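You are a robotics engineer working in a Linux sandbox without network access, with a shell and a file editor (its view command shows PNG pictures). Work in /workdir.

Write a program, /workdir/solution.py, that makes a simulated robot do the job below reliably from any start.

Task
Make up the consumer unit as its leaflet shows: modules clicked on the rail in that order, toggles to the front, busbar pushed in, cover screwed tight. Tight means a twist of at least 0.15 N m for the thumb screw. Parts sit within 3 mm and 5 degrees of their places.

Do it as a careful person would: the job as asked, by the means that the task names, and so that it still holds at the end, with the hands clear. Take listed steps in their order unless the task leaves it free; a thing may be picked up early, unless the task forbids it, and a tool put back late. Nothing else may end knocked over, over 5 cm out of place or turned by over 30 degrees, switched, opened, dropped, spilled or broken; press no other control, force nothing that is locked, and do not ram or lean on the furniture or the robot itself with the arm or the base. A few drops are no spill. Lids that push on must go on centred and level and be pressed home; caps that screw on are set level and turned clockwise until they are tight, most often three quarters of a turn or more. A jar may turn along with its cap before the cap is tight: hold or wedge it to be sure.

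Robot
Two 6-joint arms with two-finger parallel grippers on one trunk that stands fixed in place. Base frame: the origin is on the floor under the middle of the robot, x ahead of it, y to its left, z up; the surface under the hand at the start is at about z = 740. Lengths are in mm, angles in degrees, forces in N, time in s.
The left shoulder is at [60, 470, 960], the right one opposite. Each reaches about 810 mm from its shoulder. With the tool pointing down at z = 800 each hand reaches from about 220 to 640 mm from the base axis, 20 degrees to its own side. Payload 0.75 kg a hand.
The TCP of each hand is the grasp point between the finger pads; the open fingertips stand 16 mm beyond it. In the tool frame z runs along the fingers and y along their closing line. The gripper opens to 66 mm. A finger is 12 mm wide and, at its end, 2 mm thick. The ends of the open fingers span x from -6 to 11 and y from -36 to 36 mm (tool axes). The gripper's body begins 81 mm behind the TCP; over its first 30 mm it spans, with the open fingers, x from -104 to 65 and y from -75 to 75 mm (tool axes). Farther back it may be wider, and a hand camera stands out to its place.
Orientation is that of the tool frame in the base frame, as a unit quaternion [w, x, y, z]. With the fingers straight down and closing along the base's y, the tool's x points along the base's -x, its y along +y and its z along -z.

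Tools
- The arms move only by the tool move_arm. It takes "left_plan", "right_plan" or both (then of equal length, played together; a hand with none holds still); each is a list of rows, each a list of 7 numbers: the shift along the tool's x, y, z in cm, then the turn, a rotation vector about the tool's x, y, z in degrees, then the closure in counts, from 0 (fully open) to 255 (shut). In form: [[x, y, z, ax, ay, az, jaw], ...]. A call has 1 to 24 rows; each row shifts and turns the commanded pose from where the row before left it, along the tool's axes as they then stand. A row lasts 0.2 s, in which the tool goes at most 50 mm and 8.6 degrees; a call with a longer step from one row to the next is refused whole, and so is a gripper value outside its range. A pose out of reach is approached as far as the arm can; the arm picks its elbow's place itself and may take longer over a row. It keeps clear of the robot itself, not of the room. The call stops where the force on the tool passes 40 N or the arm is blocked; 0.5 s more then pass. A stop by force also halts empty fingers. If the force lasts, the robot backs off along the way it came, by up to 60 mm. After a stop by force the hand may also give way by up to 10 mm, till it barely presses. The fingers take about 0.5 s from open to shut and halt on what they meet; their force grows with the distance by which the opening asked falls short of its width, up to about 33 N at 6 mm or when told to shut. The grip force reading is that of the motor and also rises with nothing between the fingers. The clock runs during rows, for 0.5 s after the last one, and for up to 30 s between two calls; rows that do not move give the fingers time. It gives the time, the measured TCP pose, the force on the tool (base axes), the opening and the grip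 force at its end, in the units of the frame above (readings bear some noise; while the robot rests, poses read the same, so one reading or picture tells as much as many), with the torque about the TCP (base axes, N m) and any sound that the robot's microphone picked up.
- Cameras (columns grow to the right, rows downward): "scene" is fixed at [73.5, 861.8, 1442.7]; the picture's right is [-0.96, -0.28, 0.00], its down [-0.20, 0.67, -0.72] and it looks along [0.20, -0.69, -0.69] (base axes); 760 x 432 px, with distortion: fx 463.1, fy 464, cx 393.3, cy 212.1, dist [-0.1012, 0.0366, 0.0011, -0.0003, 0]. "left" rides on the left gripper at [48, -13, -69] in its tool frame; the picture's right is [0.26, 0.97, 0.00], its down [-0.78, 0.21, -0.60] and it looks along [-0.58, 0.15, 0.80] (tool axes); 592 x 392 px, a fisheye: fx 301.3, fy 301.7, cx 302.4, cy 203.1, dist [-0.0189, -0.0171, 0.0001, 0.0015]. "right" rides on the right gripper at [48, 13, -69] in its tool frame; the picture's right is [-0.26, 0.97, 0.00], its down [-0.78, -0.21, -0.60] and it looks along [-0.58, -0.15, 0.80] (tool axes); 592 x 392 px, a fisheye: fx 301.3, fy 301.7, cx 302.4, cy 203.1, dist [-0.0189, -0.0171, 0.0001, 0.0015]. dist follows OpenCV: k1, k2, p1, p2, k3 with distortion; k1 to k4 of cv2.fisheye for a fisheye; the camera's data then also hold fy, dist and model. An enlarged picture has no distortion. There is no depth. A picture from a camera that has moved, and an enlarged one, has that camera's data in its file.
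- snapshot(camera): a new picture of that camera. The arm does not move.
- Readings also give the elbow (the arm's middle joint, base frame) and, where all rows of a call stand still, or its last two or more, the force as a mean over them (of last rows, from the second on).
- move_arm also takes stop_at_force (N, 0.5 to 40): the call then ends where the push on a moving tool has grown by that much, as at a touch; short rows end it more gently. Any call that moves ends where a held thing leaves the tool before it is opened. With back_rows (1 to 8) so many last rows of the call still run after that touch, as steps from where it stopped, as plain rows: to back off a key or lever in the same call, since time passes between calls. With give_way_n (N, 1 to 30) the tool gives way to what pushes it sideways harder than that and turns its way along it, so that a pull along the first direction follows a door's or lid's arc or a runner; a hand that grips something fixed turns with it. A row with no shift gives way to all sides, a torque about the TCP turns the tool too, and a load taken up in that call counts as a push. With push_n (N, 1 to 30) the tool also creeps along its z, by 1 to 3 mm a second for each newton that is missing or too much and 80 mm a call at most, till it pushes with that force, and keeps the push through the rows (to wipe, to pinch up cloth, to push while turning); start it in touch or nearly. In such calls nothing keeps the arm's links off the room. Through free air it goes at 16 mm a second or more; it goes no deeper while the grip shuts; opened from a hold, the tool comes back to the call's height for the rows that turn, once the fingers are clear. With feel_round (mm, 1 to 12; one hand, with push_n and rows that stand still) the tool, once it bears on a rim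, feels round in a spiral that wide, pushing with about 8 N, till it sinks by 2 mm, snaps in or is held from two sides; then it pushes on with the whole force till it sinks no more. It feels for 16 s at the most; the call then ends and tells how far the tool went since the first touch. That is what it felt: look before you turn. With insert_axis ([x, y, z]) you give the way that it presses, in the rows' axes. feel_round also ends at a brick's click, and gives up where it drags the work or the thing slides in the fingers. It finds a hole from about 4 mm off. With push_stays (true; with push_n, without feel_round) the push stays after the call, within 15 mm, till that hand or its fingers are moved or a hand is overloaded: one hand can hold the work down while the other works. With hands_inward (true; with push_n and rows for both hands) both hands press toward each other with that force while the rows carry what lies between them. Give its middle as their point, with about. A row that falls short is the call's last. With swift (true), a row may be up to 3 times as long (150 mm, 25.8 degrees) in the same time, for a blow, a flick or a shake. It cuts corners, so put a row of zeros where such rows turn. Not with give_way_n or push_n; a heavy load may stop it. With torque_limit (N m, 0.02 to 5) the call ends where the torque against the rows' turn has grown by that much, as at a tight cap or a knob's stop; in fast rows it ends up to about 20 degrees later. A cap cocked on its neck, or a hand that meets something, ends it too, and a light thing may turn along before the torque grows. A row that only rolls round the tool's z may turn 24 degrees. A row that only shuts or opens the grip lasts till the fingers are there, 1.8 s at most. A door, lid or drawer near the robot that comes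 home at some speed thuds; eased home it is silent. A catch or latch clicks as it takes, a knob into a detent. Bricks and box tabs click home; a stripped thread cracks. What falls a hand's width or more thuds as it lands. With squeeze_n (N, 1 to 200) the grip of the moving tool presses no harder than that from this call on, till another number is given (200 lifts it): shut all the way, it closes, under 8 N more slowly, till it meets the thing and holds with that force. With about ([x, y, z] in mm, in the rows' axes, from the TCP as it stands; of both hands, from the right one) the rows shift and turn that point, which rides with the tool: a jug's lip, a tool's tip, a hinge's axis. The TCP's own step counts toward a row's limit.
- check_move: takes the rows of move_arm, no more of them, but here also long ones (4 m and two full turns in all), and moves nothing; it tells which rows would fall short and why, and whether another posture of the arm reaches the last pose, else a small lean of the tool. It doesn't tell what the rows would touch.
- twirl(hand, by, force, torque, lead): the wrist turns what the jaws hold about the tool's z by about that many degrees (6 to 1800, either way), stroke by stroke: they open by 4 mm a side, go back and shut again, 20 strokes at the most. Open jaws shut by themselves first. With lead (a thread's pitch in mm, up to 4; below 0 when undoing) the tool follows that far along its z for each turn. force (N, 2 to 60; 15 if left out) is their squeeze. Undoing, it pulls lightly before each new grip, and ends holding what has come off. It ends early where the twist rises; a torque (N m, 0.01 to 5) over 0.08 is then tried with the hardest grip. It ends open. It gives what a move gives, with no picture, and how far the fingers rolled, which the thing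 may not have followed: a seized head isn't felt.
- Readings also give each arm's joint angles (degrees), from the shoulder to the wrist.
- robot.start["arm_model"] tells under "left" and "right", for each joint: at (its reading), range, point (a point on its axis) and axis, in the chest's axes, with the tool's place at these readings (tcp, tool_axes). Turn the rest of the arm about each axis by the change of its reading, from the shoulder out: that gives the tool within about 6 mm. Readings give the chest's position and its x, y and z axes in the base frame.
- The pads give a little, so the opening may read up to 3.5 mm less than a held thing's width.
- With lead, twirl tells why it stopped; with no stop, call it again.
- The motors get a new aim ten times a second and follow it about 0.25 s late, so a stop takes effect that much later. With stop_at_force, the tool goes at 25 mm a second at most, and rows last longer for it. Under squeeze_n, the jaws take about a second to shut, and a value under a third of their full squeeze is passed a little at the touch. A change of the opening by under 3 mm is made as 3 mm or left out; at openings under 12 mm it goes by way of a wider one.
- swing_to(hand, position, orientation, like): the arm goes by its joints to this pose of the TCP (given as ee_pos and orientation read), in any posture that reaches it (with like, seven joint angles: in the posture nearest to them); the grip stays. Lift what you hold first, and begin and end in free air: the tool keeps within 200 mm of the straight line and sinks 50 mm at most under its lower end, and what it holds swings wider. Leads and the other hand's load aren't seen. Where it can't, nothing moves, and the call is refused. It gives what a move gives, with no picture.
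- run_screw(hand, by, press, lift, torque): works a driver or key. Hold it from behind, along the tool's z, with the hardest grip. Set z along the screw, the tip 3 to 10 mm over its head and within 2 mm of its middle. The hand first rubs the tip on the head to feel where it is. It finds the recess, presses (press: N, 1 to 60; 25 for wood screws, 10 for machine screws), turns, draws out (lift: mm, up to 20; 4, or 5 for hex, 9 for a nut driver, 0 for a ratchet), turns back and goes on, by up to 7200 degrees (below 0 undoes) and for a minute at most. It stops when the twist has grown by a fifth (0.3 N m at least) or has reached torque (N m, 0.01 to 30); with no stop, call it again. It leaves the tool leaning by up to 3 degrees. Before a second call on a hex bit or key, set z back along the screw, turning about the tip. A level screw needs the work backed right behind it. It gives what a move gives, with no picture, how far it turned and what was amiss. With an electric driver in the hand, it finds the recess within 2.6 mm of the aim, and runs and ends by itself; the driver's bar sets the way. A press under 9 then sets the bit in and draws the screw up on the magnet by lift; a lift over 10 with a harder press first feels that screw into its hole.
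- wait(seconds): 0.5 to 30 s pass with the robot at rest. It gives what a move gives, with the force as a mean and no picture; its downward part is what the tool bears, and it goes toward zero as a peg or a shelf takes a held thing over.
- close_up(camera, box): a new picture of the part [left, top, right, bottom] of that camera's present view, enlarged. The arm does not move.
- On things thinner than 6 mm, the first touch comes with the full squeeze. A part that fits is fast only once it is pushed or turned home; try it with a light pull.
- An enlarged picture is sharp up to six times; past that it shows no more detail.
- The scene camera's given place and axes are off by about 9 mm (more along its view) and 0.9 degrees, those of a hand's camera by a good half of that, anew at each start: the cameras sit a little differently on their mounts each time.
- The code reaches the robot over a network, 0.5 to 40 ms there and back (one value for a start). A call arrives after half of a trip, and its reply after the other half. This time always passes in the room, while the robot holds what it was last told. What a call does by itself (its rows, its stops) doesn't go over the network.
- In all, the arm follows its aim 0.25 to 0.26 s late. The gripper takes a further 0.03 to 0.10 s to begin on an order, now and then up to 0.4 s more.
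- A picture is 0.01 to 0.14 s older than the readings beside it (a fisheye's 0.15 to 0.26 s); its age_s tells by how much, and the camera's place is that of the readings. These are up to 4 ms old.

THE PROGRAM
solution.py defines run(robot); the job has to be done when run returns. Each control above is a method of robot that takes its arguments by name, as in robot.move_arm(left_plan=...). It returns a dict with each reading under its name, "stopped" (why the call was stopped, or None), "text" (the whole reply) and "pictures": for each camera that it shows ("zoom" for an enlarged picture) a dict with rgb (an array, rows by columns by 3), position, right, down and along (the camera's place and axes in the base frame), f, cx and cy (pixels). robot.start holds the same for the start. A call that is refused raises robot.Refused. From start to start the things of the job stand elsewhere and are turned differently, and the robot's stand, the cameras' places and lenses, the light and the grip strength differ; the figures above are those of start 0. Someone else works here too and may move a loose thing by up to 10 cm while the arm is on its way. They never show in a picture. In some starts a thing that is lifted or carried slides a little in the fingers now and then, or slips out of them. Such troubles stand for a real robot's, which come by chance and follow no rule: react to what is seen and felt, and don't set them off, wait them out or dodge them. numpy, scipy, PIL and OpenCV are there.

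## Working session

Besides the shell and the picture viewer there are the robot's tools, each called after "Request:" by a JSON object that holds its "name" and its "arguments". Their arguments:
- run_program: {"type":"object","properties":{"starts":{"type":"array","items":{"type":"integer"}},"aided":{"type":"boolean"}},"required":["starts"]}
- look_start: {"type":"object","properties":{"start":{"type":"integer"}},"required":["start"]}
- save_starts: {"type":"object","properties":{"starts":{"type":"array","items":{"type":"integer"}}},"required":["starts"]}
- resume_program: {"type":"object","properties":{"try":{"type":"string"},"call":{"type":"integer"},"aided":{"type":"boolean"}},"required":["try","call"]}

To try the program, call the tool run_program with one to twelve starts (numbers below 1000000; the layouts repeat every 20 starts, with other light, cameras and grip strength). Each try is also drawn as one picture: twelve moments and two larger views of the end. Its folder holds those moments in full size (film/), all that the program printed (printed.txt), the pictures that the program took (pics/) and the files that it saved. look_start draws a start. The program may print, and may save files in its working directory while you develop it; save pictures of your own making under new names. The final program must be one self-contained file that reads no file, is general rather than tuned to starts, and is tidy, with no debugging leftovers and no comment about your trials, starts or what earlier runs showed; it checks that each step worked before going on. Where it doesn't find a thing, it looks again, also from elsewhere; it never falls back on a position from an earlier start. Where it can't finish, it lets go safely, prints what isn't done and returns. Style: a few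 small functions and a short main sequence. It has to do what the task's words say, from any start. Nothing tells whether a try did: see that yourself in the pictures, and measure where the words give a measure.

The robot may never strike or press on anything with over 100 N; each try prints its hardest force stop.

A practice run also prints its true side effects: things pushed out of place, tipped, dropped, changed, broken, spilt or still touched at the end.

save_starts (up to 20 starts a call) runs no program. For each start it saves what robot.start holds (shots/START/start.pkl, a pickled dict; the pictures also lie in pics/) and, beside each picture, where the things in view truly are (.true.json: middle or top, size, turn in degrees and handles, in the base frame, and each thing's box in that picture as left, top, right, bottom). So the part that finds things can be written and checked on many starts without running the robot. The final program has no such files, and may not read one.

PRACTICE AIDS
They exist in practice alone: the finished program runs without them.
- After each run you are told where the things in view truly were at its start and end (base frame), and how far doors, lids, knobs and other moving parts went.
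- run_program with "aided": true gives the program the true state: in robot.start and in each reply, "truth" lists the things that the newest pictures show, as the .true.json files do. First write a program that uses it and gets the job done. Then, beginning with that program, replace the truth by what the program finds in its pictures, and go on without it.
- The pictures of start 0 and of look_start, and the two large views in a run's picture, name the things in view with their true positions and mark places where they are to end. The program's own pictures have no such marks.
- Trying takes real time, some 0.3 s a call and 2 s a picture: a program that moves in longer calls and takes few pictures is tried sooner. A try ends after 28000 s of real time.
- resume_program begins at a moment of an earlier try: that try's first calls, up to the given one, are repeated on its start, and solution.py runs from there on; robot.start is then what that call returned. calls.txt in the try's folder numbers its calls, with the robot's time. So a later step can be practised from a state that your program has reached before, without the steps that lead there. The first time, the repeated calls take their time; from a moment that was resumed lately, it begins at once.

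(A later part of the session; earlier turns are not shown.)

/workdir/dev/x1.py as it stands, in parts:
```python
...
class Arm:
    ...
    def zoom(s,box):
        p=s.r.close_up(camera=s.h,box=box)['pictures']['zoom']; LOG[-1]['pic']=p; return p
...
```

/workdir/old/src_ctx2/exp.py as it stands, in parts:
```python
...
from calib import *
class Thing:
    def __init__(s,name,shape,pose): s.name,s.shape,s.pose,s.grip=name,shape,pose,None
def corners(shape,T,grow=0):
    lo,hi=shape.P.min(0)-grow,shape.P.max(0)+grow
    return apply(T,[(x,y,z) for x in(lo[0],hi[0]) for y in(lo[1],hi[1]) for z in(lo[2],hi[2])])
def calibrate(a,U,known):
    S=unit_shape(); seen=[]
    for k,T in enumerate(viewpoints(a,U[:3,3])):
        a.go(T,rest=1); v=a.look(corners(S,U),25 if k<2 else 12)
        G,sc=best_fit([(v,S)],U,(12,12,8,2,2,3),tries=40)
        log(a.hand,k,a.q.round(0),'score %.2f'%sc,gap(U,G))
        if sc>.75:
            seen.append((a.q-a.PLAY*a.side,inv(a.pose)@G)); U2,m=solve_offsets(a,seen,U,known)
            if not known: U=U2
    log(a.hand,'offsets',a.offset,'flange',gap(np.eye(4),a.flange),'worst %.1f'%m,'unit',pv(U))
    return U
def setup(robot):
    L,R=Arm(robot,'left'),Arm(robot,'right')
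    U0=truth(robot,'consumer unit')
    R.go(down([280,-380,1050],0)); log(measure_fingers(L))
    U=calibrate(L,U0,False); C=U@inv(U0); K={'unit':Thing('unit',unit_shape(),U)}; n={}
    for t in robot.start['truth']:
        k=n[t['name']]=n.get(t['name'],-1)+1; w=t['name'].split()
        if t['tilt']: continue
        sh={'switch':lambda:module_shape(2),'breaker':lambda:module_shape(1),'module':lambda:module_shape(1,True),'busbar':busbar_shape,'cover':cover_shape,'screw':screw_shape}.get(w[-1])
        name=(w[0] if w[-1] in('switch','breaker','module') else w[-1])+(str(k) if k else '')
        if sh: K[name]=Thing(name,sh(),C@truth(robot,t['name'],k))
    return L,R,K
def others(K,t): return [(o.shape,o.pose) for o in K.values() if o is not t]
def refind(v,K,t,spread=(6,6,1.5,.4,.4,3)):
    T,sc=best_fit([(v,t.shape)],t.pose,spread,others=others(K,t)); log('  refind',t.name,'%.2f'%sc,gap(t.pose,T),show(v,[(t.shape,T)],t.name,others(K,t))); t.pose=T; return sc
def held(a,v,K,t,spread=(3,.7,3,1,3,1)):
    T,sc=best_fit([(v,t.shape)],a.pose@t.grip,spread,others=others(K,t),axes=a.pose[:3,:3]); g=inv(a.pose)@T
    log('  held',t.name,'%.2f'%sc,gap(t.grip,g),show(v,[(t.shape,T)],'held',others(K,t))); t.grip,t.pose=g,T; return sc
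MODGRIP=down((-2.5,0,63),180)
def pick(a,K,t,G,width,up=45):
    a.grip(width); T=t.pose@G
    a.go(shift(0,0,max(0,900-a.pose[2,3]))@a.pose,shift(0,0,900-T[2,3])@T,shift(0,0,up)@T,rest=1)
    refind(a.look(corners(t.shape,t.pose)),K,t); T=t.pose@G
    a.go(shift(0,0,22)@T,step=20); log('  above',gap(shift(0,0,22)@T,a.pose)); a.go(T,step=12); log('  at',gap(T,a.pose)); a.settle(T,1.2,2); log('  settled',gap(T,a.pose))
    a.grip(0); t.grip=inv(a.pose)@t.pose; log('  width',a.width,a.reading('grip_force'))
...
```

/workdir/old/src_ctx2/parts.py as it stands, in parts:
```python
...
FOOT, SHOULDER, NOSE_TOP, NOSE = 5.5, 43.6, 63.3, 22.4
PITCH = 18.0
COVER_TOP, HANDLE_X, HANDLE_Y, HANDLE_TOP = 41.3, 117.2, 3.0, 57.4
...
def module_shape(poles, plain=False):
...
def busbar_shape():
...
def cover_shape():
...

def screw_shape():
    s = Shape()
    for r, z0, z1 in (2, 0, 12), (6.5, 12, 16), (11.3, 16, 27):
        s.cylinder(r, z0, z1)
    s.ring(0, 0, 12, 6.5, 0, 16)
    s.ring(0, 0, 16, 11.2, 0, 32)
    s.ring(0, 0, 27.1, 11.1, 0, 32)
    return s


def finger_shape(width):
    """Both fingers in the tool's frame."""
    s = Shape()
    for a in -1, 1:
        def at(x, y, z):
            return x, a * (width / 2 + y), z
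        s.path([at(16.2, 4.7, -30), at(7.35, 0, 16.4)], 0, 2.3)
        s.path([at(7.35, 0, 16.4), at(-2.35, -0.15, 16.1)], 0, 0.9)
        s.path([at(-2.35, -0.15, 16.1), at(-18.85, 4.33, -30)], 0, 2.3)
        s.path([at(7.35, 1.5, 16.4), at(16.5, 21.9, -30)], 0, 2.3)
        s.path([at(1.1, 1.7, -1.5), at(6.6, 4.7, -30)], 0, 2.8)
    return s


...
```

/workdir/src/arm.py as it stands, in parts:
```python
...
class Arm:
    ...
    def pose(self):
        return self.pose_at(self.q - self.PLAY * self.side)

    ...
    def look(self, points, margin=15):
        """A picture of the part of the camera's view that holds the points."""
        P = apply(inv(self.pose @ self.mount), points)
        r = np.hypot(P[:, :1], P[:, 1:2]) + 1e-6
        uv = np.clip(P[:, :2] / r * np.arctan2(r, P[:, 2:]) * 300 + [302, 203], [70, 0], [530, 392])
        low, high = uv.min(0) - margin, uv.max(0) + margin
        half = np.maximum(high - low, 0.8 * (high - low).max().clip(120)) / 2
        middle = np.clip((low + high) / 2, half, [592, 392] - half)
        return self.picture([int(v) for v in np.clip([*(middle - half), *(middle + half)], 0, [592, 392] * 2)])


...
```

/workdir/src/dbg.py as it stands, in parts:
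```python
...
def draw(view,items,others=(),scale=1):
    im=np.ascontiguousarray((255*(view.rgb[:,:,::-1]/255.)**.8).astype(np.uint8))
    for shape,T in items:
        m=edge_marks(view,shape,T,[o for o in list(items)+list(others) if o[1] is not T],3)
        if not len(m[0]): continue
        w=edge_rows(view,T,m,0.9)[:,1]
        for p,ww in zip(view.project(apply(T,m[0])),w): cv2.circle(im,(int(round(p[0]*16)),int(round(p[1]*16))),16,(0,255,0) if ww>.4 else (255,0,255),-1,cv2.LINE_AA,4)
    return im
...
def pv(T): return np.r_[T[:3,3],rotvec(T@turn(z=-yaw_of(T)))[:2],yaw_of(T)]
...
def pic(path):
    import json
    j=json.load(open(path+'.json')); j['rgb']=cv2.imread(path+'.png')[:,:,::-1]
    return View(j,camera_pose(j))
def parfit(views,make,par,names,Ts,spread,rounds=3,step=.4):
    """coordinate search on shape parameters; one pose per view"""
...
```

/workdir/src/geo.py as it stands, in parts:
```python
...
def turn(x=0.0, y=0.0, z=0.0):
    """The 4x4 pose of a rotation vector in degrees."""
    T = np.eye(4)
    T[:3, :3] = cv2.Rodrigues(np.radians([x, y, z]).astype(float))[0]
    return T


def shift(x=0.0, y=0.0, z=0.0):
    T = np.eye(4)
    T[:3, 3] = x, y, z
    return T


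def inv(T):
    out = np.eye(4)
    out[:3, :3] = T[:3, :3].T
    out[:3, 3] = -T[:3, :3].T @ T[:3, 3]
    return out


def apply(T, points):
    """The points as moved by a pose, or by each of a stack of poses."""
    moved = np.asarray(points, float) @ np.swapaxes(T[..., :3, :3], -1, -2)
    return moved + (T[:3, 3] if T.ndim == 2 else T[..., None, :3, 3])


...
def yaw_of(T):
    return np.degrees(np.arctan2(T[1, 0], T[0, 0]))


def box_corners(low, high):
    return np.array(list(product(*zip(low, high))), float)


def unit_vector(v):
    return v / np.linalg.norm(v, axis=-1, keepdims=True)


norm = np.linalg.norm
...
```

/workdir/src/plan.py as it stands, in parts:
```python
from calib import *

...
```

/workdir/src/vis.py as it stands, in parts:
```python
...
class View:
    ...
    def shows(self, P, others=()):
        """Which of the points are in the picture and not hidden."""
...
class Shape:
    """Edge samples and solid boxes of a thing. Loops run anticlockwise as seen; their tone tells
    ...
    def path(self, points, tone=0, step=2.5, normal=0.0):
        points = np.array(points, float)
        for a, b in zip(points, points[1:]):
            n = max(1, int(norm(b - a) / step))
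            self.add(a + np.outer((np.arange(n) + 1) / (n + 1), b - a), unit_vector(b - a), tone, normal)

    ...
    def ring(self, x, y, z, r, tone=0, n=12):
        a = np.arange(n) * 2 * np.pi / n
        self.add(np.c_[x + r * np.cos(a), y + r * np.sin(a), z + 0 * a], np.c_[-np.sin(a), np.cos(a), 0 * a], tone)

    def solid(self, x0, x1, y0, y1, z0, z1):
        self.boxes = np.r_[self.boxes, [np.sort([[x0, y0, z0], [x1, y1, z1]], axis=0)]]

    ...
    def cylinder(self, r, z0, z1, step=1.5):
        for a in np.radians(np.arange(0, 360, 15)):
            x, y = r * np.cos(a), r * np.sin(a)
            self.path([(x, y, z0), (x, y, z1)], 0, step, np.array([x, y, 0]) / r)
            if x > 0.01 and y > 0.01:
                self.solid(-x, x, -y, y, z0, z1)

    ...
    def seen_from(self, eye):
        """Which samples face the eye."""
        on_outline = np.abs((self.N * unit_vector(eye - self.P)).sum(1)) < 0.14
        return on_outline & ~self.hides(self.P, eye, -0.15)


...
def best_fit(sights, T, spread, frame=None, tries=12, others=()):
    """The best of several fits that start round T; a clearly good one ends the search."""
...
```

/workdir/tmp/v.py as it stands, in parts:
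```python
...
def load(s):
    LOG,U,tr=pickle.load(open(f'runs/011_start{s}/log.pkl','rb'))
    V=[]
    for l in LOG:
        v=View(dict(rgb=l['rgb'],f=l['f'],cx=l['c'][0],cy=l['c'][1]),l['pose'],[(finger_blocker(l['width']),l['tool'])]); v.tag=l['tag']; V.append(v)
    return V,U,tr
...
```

View /workdir/tmp/a.png

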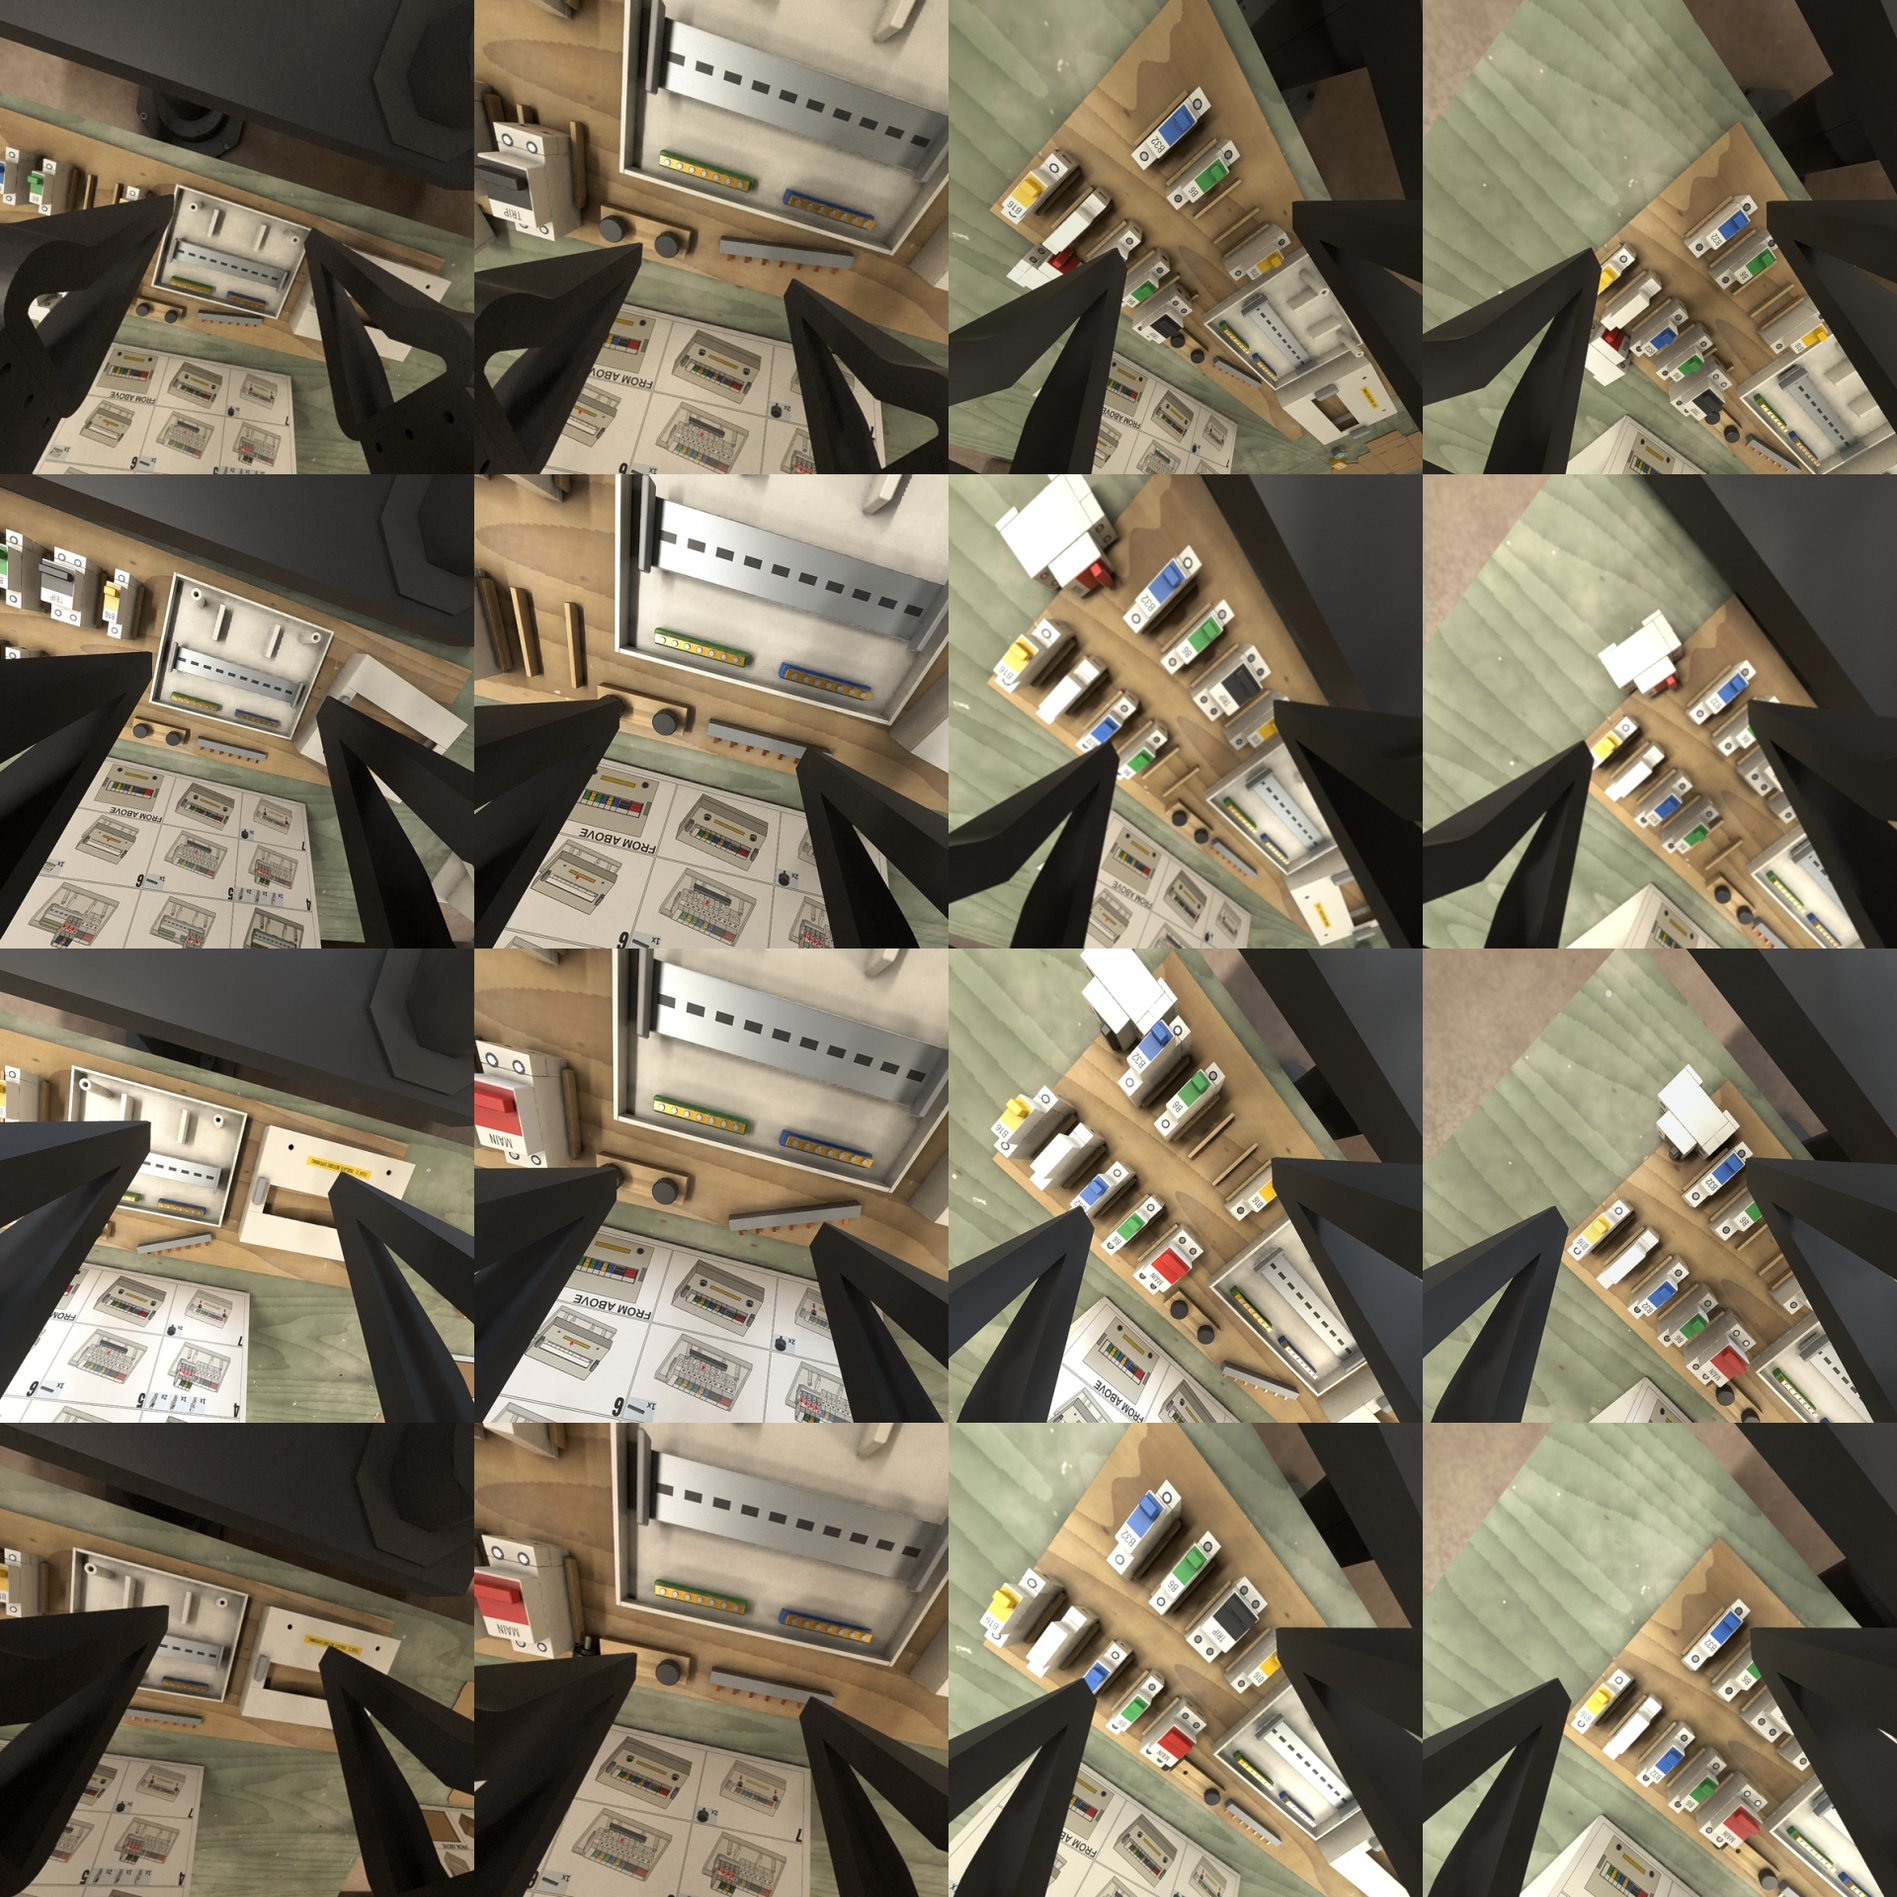

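```bash
cd /workdir; cp -r src old/src_ctx3a; cat > tmp/scr.py <<'EOF'
# fit the screw's dimensions on saved close-ups
import sys,glob; sys.path.insert(0,'/workdir/src')
from dbg import *
def make(r=11.5,z0=16,z1=27.1,rt=10.4,zt=28,ro=11.4):
    s=Shape(); s.cylinder(r,z0,z1); s.ring(0,0,z0,ro,0,32); s.ring(0,0,z1,ro,0,32); s.ring(0,0,zt,rt,0,32); s.boxes[:,:,:2]*=.93
    return s
V=[];Ts=[]
for f in sorted(glob.glob('runs/025_start19/pics/*zoom.png')):
    v=pic(f[:-4])
    if v.f>1100: 
        d=v.pose[:3,2]; 
        g=cv2.GaussianBlur(v.rgb.mean(2),(0,0),30); 
        print(f,v.f.__round__(),d)
        V.append((f,v))
ims=[cv2.resize(v.rgb[:,:,::-1],(200,200)) for f,v in V]; ims+=[ims[0]*0]*(-len(ims)%8)
cv2.imwrite('tmp/a.png',np.vstack([np.hstack(ims[i:i+8]) for i in range(0,len(ims),8)]))
EOF
python3 tmp/scr.py | cut -c1-80
```

```text
runs/025_start19/pics/408_zoom.png 1626 [ 0.58 -0.2  -0.79]
runs/025_start19/pics/414_zoom.png 1312 [ 0.6  -0.2  -0.78]
runs/025_start19/pics/417_zoom.png 1317 [ 0.44 -0.43 -0.79]
runs/025_start19/pics/418_zoom.png 1677 [ 0.44 -0.43 -0.79]
runs/025_start19/pics/421_zoom.png 1317 [ 0.44 -0.43 -0.79]
runs/025_start19/pics/424_zoom.png 1317 [ 0.43 -0.42 -0.8 ]
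runs/025_start19/pics/427_zoom.png 1317 [ 0.44 -0.42 -0.79]
runs/025_start19/pics/430_zoom.png 1317 [ 0.44 -0.41 -0.8 ]
runs/025_start19/pics/434_zoom.png 1313 [ 0.44 -0.41 -0.8 ]
runs/025_start19/pics/446_zoom.png 1388 [-0.49 -0.37 -0.79]
runs/025_start19/pics/474_zoom.png 1362 [-0.49 -0.37 -0.79]
runs/025_start19/pics/501_zoom.png 1389 [-0.49 -0.36 -0.79]
runs/025_start19/pics/535_zoom.png 1199 [-0.36 -0.51 -0.78]
runs/025_start19/pics/539_zoom.png 1630 [ 0.55 -0.26 -0.79]
runs/025_start19/pics/544_zoom.png 1326 [ 0.56 -0.24 -0.79]
runs/025_start19/pics/547_zoom.png 1328 [ 0.6 -0.1 -0.8]
runs/025_start19/pics/548_zoom.png 1654 [ 0.6 -0.1 -0.8]
runs/025_start19/pics/551_zoom.png 1328 [ 0.59 -0.09 -0.8 ]
runs/025_start19/pics/554_zoom.png 1328 [ 0.6  -0.07 -0.8 ]
runs/025_start19/pics/557_zoom.png 1328 [ 0.59 -0.09 -0.8 ]
runs/025_start19/pics/561_zoom.png 1317 [ 0.6 -0.1 -0.8]
runs/025_start19/pics/565_zoom.png 1328 [ 0.6  -0.1  -0.79]
runs/025_start19/pics/577_zoom.png 1377 [-0.17 -0.59 -0.79]
runs/025_start19/pics/608_zoom.png 1405 [-0.16 -0.59 -0.79]
runs/025_start19/pics/639_zoom.png 1419 [-0.15 -0.59 -0.79]
runs/025_start19/pics/685_zoom.png 1204 [ 0.33 -0.54 -0.77]
```

```bash
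cd /workdir; cat > tmp/scr.py <<'EOF'
import sys,glob; sys.path.insert(0,'/workdir/src')
from dbg import *
def make(r=11.5,z0=16,z1=27.1,rt=10.4,zt=28,ro=11.4):
    s=Shape(); s.cylinder(r,z0,z1); s.ring(0,0,z0,11.4,0,32); s.ring(0,0,z1,ro,0,32); s.ring(0,0,zt,rt,0,32); s.boxes[:,:,:2]*=.9
    return s
V=[];Ts=[]
for n,d in (408,150),(446,92),(474,92),(501,92),(577,92),(608,95),(639,95),(685,92):
    v=pic(f'runs/025_start19/pics/{n}_zoom'); ray=unit_vector(np.r_[(296-v.centre)/v.f,1])
    T=shift(*(apply(v.pose,ray*d)-[0,0,20])); T,s=best_fit([(v,make())],T,(4,4,6,3,3,.01),tries=60); print(n,s,pv(T)); V.append(v); Ts.append(T)
par,best,Ts=parfit(V,make,dict(r=11.5,z0=16,z1=27.1,rt=10.4,zt=28,ro=11.4),['r','z0','z1','rt','ro'],Ts,np.diag((4,4,6,3,3,.01)),step=.2)
print(par,best)
ims=[cv2.resize(draw(v,[(make(**par),T)]),(440,440)) for v,T in zip(V,Ts)]
cv2.imwrite('tmp/a.png',np.vstack([np.hstack(ims[i:i+4]) for i in (0,4)]))
EOF
python3 tmp/scr.py | cut -c1-180
```

```text
408 0.5038092638351414 [441.48 248.87 753.08  -0.25   1.08  -0.  ]
446 0.5928442988144279 [213.49 237.44 799.68   0.7   -5.66  -0.04]
474 0.6855030778802531 [211.72 236.69 796.64  -1.31  -0.84   0.01]
501 0.5013763037759158 [211.14 237.62 797.26  -2.7    1.3   -0.03]
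577 0.45676472882496577 [217.97 407.6  801.63  -1.69   0.27  -0.  ]
608 0.781106511750154 [218.46 405.08 795.94  -1.47  -1.55   0.02]
639 0.46093343726049274 [220.27 408.55 797.52   1.61  -0.81  -0.01]
685 0.5202031639952494 [223.15 408.36 796.36   1.57   0.1    0.  ]
{'r': 11.550000000000002, 'z0': 16.099999999999998, 'z1': 26.900000000000002, 'rt': 10.4, 'zt': 28, 'ro': 11.350000000000001} 0.778763743416857
```

View /workdir/tmp/a.png

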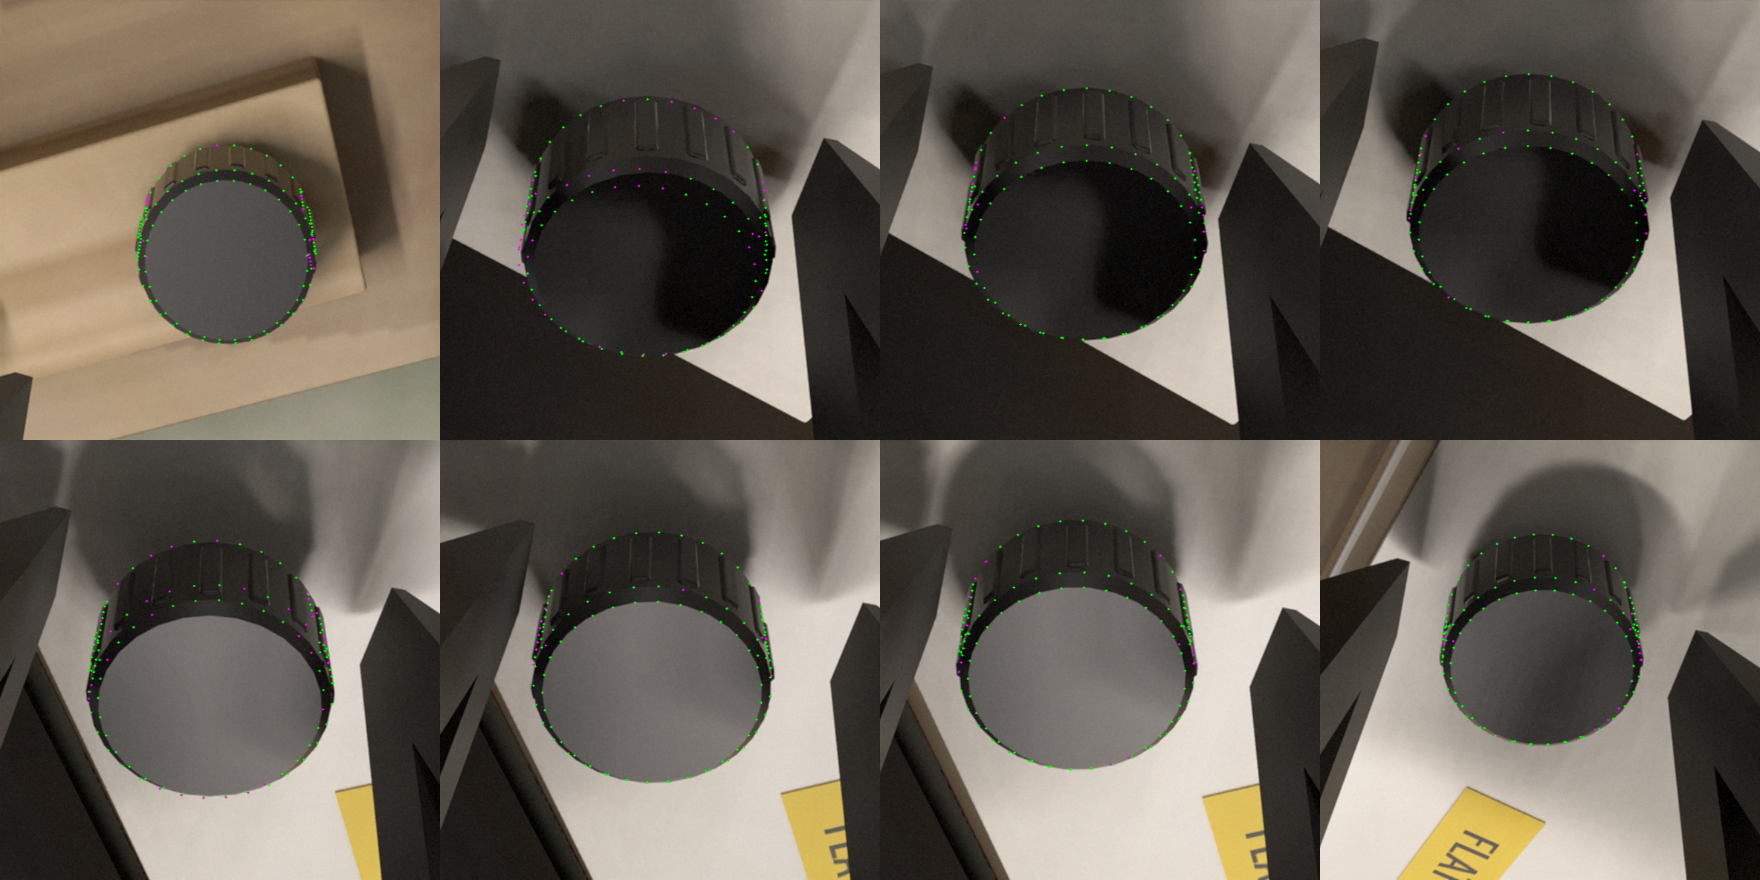

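```bash
cd /workdir; python3 - <<'EOF'
p='/workdir/src/parts.py'; s=open(p).read()
a=s.index('def screw_shape'); c=s.index('def finger_shape')
s=s[:a]+'''def screw_shape():
    s = Shape()
    for r, z0, z1 in (2, 0, 12), (6.5, 12, 16), (11.45, 16, 27):
        s.cylinder(r, z0, z1)
    for r, z in (6.5, 12), (11.35, 16), (11.35, 26.9), (10.4, 28):
        s.ring(0, 0, z, r, 0, int(3 * r))
    return s


'''+s[c:]
a=s.index('class Thing:')
s=s[:a]+'''class Thing:
    """A part with the ways to grip it, its last known pose, and the poses in which it is found: its
    rests on the board and, besides these, its stands. Its twins are the motions that change nothing."""

    def __init__(self, name, shape, grasps=(), rests=(np.eye(4),), stands=(), twins=(np.eye(4),)):
        self.name, self.shape, self.grasps, self.pose = name, shape, grasps, None
        self.rests, self.stands, self.twins = rests, stands, np.array(twins)
        self.corners = box_corners(shape.P.min(0), shape.P.max(0))
        self.middle = self.corners.mean(0)


def module(name):
    poles = 2 if name in ('red', 'black') else 1
    w, ways = poles * PITCH / 2 - 0.3, []
    ways += grasps((3.5, 0, 49), 0, 0, 2 * NOSE, 62, 0, True)[:1] + grasps((0, 0, 48), 0, 0, 2 * NOSE, 62)[1:]
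    for lean, z, cost in (22, 49, 1), (42, 50.5, 1.5), (55, 51, 2), (68, 52, 2), (90, 57.5, 5), (112, 59.5, 8):
        for side in -1, 1:
            x = side * (max(w - 12, -2) if lean > 80 else -2)
            ways += grasps((x, 0, z), 0, side * lean, 2 * NOSE, 62, cost)
    for lean in 0, -22, 22, -45, 45:
        ways += grasps((0, 0, 40), 90, lean, 2 * w, 2 * w + 15, 3 + abs(lean) / 20)
    rests = [np.eye(4), shift(z=w) @ turn(y=90), shift(z=w) @ turn(y=-90)]
    return Thing(name, module_shape(poles, name == 'blank'), ways, rests)


def busbar():
    ways = [g for lean in (0, -20, 20, -38, 38) for x in (-9, 9)
            for g in grasps((x, 0, 6), 0, lean, 13.5, 42, abs(lean) / 5, abs(lean) < 30)]
    return Thing('busbar', busbar_shape(), ways)


def cover():
    ways = [grasps((side * HANDLE_X, HANDLE_Y, COVER_TOP + 2.5), side * 90, 0, 10, 30, 0, True) for side in (-1, 1)]
    return Thing('cover', cover_shape(), sum(ways, []))


def screw():
    ways = [g for lean, x, z in [(0, 0, 18), (15, -1, 18), (30, -1.5, 18.5), (45, -2, 19.5), (60, -3, 20.5), (90, -4, 22),
                                 (120, -3, 23.5), (135, -2, 24.5), (150, -1.5, 25), (180, 0, 25)]
            for g in grasps((x, 0, z), 0, lean, 22.6, 40, min(lean, 90) / 15, lean < 65)]
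    rests = [shift(z=11.5) @ turn(y=-90), shift(z=28) @ turn(y=180)]
    return Thing('screw', screw_shape(), ways, rests, [shift(z=2)], [turn(z=a) for a in range(0, 360, 15)])
'''
open(p,'w').write(s)
p='/workdir/src/vis.py'; s=open(p).read()
s=s.replace("""            if x > 0.01 and y > 0.01:
                self.solid(-x, x, -y, y, z0, z1)""","""            if x > 0.01 and y > 0.01:
                self.solid(-0.95 * x, 0.95 * x, -0.95 * y, 0.95 * y, z0, z1)""")
open(p,'w').write(s)
p='/workdir/src/arm.py'; s=open(p).read()
s=s.replace("0.8 * (high - low).max().clip(120)","0.8 * (high - low).max().clip(220)")
open(p,'w').write(s)
p='/workdir/src/plan.py'; s=open(p).read()
s=s.replace("from calib import *","from detect import *")
open(p,'w').write(s)
EOF
cat > src/detect.py <<'EOF'
from calib import *


# ---------------------------------------------------------------- finding things

class EdgeMaps:
    """The edges of several views, laid on level planes over a patch of the bench and sorted by bearing."""
    BINS, RIM = 12, 90

    def __init__(self, views, low, high, cell):
        self.low, self.cell, self.planes = np.array(low, float), cell, {}
        self.size = np.int32((high - self.low) / cell) + 1
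        self.views = [(view, *self.outline(view)) for view in views]

    @staticmethod
    def outline(view):
        """The view's mask of what the hand leaves free, and rays to its edges and a step along them."""
        def rays(uv):
            return np.c_[(uv - view.centre) / view.f, np.ones(len(uv))] @ view.pose[:3, :3].T

        h, w = view.img.shape[:2]
        grid = np.stack(np.meshgrid(np.arange(4, w, 8), np.arange(4, h, 8)), -1)
        free = view.shows(view.pose[:3, 3] + 200 * rays(grid.reshape(-1, 2))).reshape(grid.shape[:2])
        free = cv2.resize(cv2.erode(np.float32(free), np.ones((3, 3))), (w, h))
        slope = np.stack([cv2.Sobel(view.img, cv2.CV_32F, 1 - k, k) / 4 for k in (0, 1)], -1)
        slope = np.take_along_axis(slope, norm(slope, axis=3).argmax(2)[..., None, None], 2)[:, :, 0]
        v, u = np.nonzero(cv2.Canny(np.int16(1000 * slope[..., 0]), np.int16(1000 * slope[..., 1]), 35, 50, L2gradient=True) * (free > 0.5))
        size, along = norm(slope[v, u], axis=1), unit_vector(slope[v, u])[:, ::-1] * [1, -1]
        order = np.argsort(size)
        return free, rays(np.c_[u, v])[order], rays(np.c_[u, v] + along)[order], (size ** 2 / (size ** 2 + 0.08 ** 2))[order]

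    def plane(self, z):
        """By bearing and cell, from 0 to 4: how well the views agree on an edge at this height."""
        if z not in self.planes:
            w, h = self.size + 2 * self.RIM
            origin = self.low - self.RIM * self.cell
            total, cover = np.zeros((self.BINS, h, w), np.float32), np.zeros((h, w), np.float32)
            for view, free, at, ahead, strength in self.views:
                eye = view.pose[:3, 3]
                a, b = ((eye + r * ((z - eye[2]) / r[:, 2:].clip(None, -0.2)) - [*origin, 0]) / self.cell for r in (at, ahead))
                ok = ((a[:, :2] > 0) & (a[:, :2] < [w - 1, h - 1])).all(1) & (at[:, 2] < -0.2)
                bearing = np.arctan2(*(b - a)[ok, 1::-1].T) / np.pi * self.BINS
                marks = np.zeros_like(total)
                for k in np.floor(bearing), np.ceil(bearing):
                    marks[np.int32(k) % self.BINS, np.int32(a[ok, 1] + 0.5), np.int32(a[ok, 0] + 0.5)] = strength[ok]
                total += [cv2.dilate(m, np.ones((3, 3))) for m in marks]
                K = np.array([[view.f, 0, view.centre[0]], [0, view.f, view.centre[1]], [0, 0, 1]])
                H = K @ view.pose[:3, :3].T @ np.c_[np.eye(3, 2) * self.cell, [*origin, z] - eye]
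                cover += cv2.warpPerspective(free, H, (int(w), int(h)), flags=cv2.WARP_INVERSE_MAP)
            total /= cover.clip(1)
            self.planes[z] = np.uint8((total - 0.6 * cv2.blur(total.mean(0), (5, 5))).clip(0, 0.8) * 5 + 0.5)
        return self.planes[z]

    def sweep(self, thing, rests, count):
        """The poses, made of the rests by shifts and turns on their plane, that meet the most edges."""
        (w, h), shape = self.size, thing.shape
        best, which, poses = np.zeros((h, w), np.float32), np.zeros((h, w), int), []
        for rest in rests:
            rest = shift(*-apply(rest, thing.middle)[:2]) @ rest
            P, D = apply(rest, shape.P), shape.D @ rest[:3, :3].T
            seen = np.flatnonzero(shape.seen_from(apply(inv(rest), [0, 0, P[:, 2].max() + 300])) & (np.abs(D[:, 2]) < 0.5))
            seen = seen[np.linspace(0, len(seen) - 1, 60).astype(int)]
            planes = [self.plane(z) for z in 2 * self.cell * np.round(P[seen, 2] / (2 * self.cell))]
            for yaw in np.linspace(0, 360, 2 * int(1.6 * norm(P[seen, :2], axis=1).max() / self.cell + 6), endpoint=False):
                cells = np.int32(apply(turn(z=yaw), P[seen])[:, :2] / self.cell + self.RIM + 0.5)
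                bins = np.int32(np.round((np.degrees(np.arctan2(D[seen, 1], D[seen, 0])) + yaw) / 180 * self.BINS)) % self.BINS
                total = np.zeros((h, w), np.uint8)
                for plane, k, (i, j) in zip(planes, bins, cells):
                    total += plane[k, j:j + h, i:i + w]
                better = total > best
                best[better], which[better] = total[better], len(poses)
                poses.append(turn(z=yaw) @ rest)
        rank = best + cv2.GaussianBlur(best, (0, 0), 1) / 240
        j, i = np.nonzero(rank == cv2.dilate(rank, np.ones((7, 7))))
        order = np.argsort(-rank[j, i])[:count]
        return [(best[j, i] / 240, shift(*(self.low + self.cell * np.array([i, j]))) @ poses[which[j, i]]) for j, i in zip(j[order], i[order])]
EOF
cat > tmp/d.py <<'EOF'
from v import *
from detect import *
for s in map(int,sys.argv[1:]):
    V,U,tr=load(s); u=[t for t in tr if t['name']=='consumer unit'][0]; U0=shift(*u['centre'][:2],749)@turn(z=u['yaw']); C=U@inv(U0)
    views=[v for v in V if v.tag in('mod','back','cover')]
    t=time.time(); M=EdgeMaps(views,(190,-330),(580,750),2.0); print('start',s,'outline',time.time()-t)
    cent=np.array([apply(C,t['centre']) for t in tr])
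    for th,n in (module('blue'),10),(module('red'),6),(module('blank'),6),(busbar(),3),(cover(),2),(screw(),5):
        t=time.time(); R=M.sweep(th,[shift(z=U[2,3])@r for r in (*th.rests,*th.stands)],n); print(th.name,'%.1fs'%(time.time()-t))
        for sc,T in R:
            d=norm(cent-apply(T,th.middle),axis=1); k=d.argmin(); print('   %.2f'%sc,apply(T,th.middle).round(),'up',T[2,:3].round(),'yaw %.0f'%yaw_of(T),'|',tr[k]['name'],'%.0f'%d[k])
EOF
python3 tmp/d.py 10 13
```

```text
start 10 outline 0.39695048332214355
blue 1.0s
   0.89 [ 432. -162.  796.] up [0. 0. 1.] yaw -92 | blue breaker 8
   0.87 [ 296. -210.  796.] up [0. 0. 1.] yaw -92 | blue breaker 7
   0.87 [ 432. -258.  796.] up [0. 0. 1.] yaw -92 | yellow breaker 10
   0.86 [ 296. -160.  796.] up [0. 0. 1.] yaw -92 | green breaker 6
   0.85 [ 434. -110.  796.] up [0. 0. 1.] yaw -88 | green breaker 10
   0.78 [ 274. -280.  768.] up [1. 0. 0.] yaw 180 | black trip switch 11
   0.77 [562. 148. 796.] up [0. 0. 1.] yaw 162 | comb busbar 98
   0.73 [286. 432. 796.] up [0. 0. 1.] yaw 180 | unit cover 59
   0.73 [560. 136. 796.] up [0. 0. 1.] yaw -18 | comb busbar 102
   0.72 [ 298. -186.  768.] up [1. 0. 0.] yaw -90 | green breaker 36
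red 0.5s
   0.96 [ 278. -272.  777.] up [1. 0. 0.] yaw 180 | black trip switch 7
   0.84 [434. -52. 796.] up [0. 0. 1.] yaw -92 | red main switch 8
   0.74 [ 436. -206.  777.] up [1. 0. 0.] yaw -94 | blank module 21
   0.73 [ 294. -184.  777.] up [-1.  0.  0.] yaw 90 | green breaker 28
   0.73 [ 432. -134.  777.] up [-1.  0.  0.] yaw -94 | green breaker 26
   0.73 [556. 144. 777.] up [1. 0. 0.] yaw 4 | comb busbar 91
blank 0.3s
   0.93 [ 434. -162.  791.] up [0. 0. 1.] yaw 88 | blue breaker 10
   0.91 [ 434. -212.  791.] up [0. 0. 1.] yaw 88 | blank module 10
   0.91 [ 432. -258.  791.] up [0. 0. 1.] yaw -92 | yellow breaker 11
   0.91 [ 296. -160.  791.] up [0. 0. 1.] yaw 88 | green breaker 8
   0.90 [ 432. -110.  791.] up [0. 0. 1.] yaw 88 | green breaker 10
   0.89 [ 296. -210.  791.] up [0. 0. 1.] yaw 92 | blue breaker 8
busbar 0.3s
   0.69 [ 490. -198.  767.] up [0. 0. 1.] yaw 90 | blank module 72
   0.67 [342. 166. 767.] up [0. 0. 1.] yaw 90 | consumer unit kit board 34
   0.66 [482. 196. 767.] up [0. 0. 1.] yaw -68 | comb busbar 9
cover 0.5s
   0.67 [342. 420. 788.] up [0. 0. 1.] yaw -91 | unit cover 2
   0.57 [236. 420. 788.] up [0. 0. 1.] yaw -90 | unit cover 108
screw 0.4s
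   0.87 [476.  12. 776.] up [0. 0. 1.] yaw -156 | thumb screw 10
   0.81 [ 264. -172.  771.] up [1. 0. 0.] yaw -170 | green breaker 37
   0.79 [ 260. -162.  771.] up [1. 0. 0.] yaw 0 | green breaker 39
   0.76 [ 274. -180.  771.] up [1. 0. 0.] yaw 90 | green breaker 34
   0.73 [ 474. -282.  771.] up [1. 0. 0.] yaw -90 | yellow breaker 60
start 13 outline 0.31591367721557617
blue 0.7s
   0.91 [272. -28. 787.] up [0. 0. 1.] yaw 88 | green breaker 0
   0.88 [270. -76. 787.] up [0. 0. 1.] yaw -92 | blue breaker 2
   0.88 [404. -32. 787.] up [0. 0. 1.] yaw -88 | blue breaker 3
   0.88 [406.  18. 787.] up [0. 0. 1.] yaw -92 | green breaker 2
   0.86 [ 302. -162.  760.] up [1. 0. 0.] yaw -98 | red main switch 9
   0.85 [ 402. -124.  787.] up [0. 0. 1.] yaw -92 | yellow breaker 4
   0.71 [268.  36. 760.] up [1. 0. 0.] yaw 90 | black trip switch 28
   0.71 [244. 376. 787.] up [0. 0. 1.] yaw -18 | consumer unit 123
   0.71 [254. -28. 787.] up [0. 0. 1.] yaw -88 | green breaker 18
   0.70 [402. -82. 787.] up [0. 0. 1.] yaw -92 | blank module 6
red 0.5s
   0.87 [272.  32. 787.] up [0. 0. 1.] yaw -92 | black trip switch 2
   0.85 [ 304. -158.  769.] up [1. 0. 0.] yaw -101 | red main switch 3
   0.73 [270.  16. 769.] up [1. 0. 0.] yaw 90 | black trip switch 25
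   0.70 [270.  -4. 769.] up [1. 0. 0.] yaw -90 | green breaker 30
   0.69 [272. -34. 787.] up [0. 0. 1.] yaw -92 | green breaker 6
   0.69 [268. -44. 769.] up [1. 0. 0.] yaw -90 | green breaker 25
blank 0.3s
   0.94 [270. -28. 783.] up [0. 0. 1.] yaw 88 | green breaker 5
   0.93 [406.  18. 783.] up [0. 0. 1.] yaw 88 | green breaker 5
   0.93 [404. -82. 783.] up [0. 0. 1.] yaw 88 | blank module 2
   0.92 [270. -76. 783.] up [0. 0. 1.] yaw 88 | blue breaker 5
   0.92 [406. -30. 783.] up [0. 0. 1.] yaw 88 | blue breaker 5
   0.89 [ 402. -124.  783.] up [0. 0. 1.] yaw -92 | yellow breaker 6
busbar 0.2s
   0.67 [392. 248. 758.] up [0. 0. 1.] yaw 90 | consumer unit kit board 58
   0.66 [392. 230. 758.] up [0. 0. 1.] yaw 87 | consumer unit kit board 67
   0.65 [392. 214. 758.] up [0. 0. 1.] yaw 87 | thumb screw 65
cover 0.4s
   0.72 [356. 554. 780.] up [0. 0. 1.] yaw 76 | unit cover 1
   0.62 [350. 528. 780.] up [0. 0. 1.] yaw 76 | unit cover 25
screw 0.4s
   0.86 [242. -20. 763.] up [1. 0. 0.] yaw 170 | green breaker 40
   0.83 [448. 138. 768.] up [0. 0. 1.] yaw 168 | thumb screw 3
   0.82 [256. -24. 763.] up [1. 0. 0.] yaw -20 | green breaker 30
   0.82 [452. 192. 768.] up [0. 0. 1.] yaw -108 | thumb screw 1
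   0.79 [ 304. -124.  763.] up [1. 0. 0.] yaw 0 | red main switch 34
```

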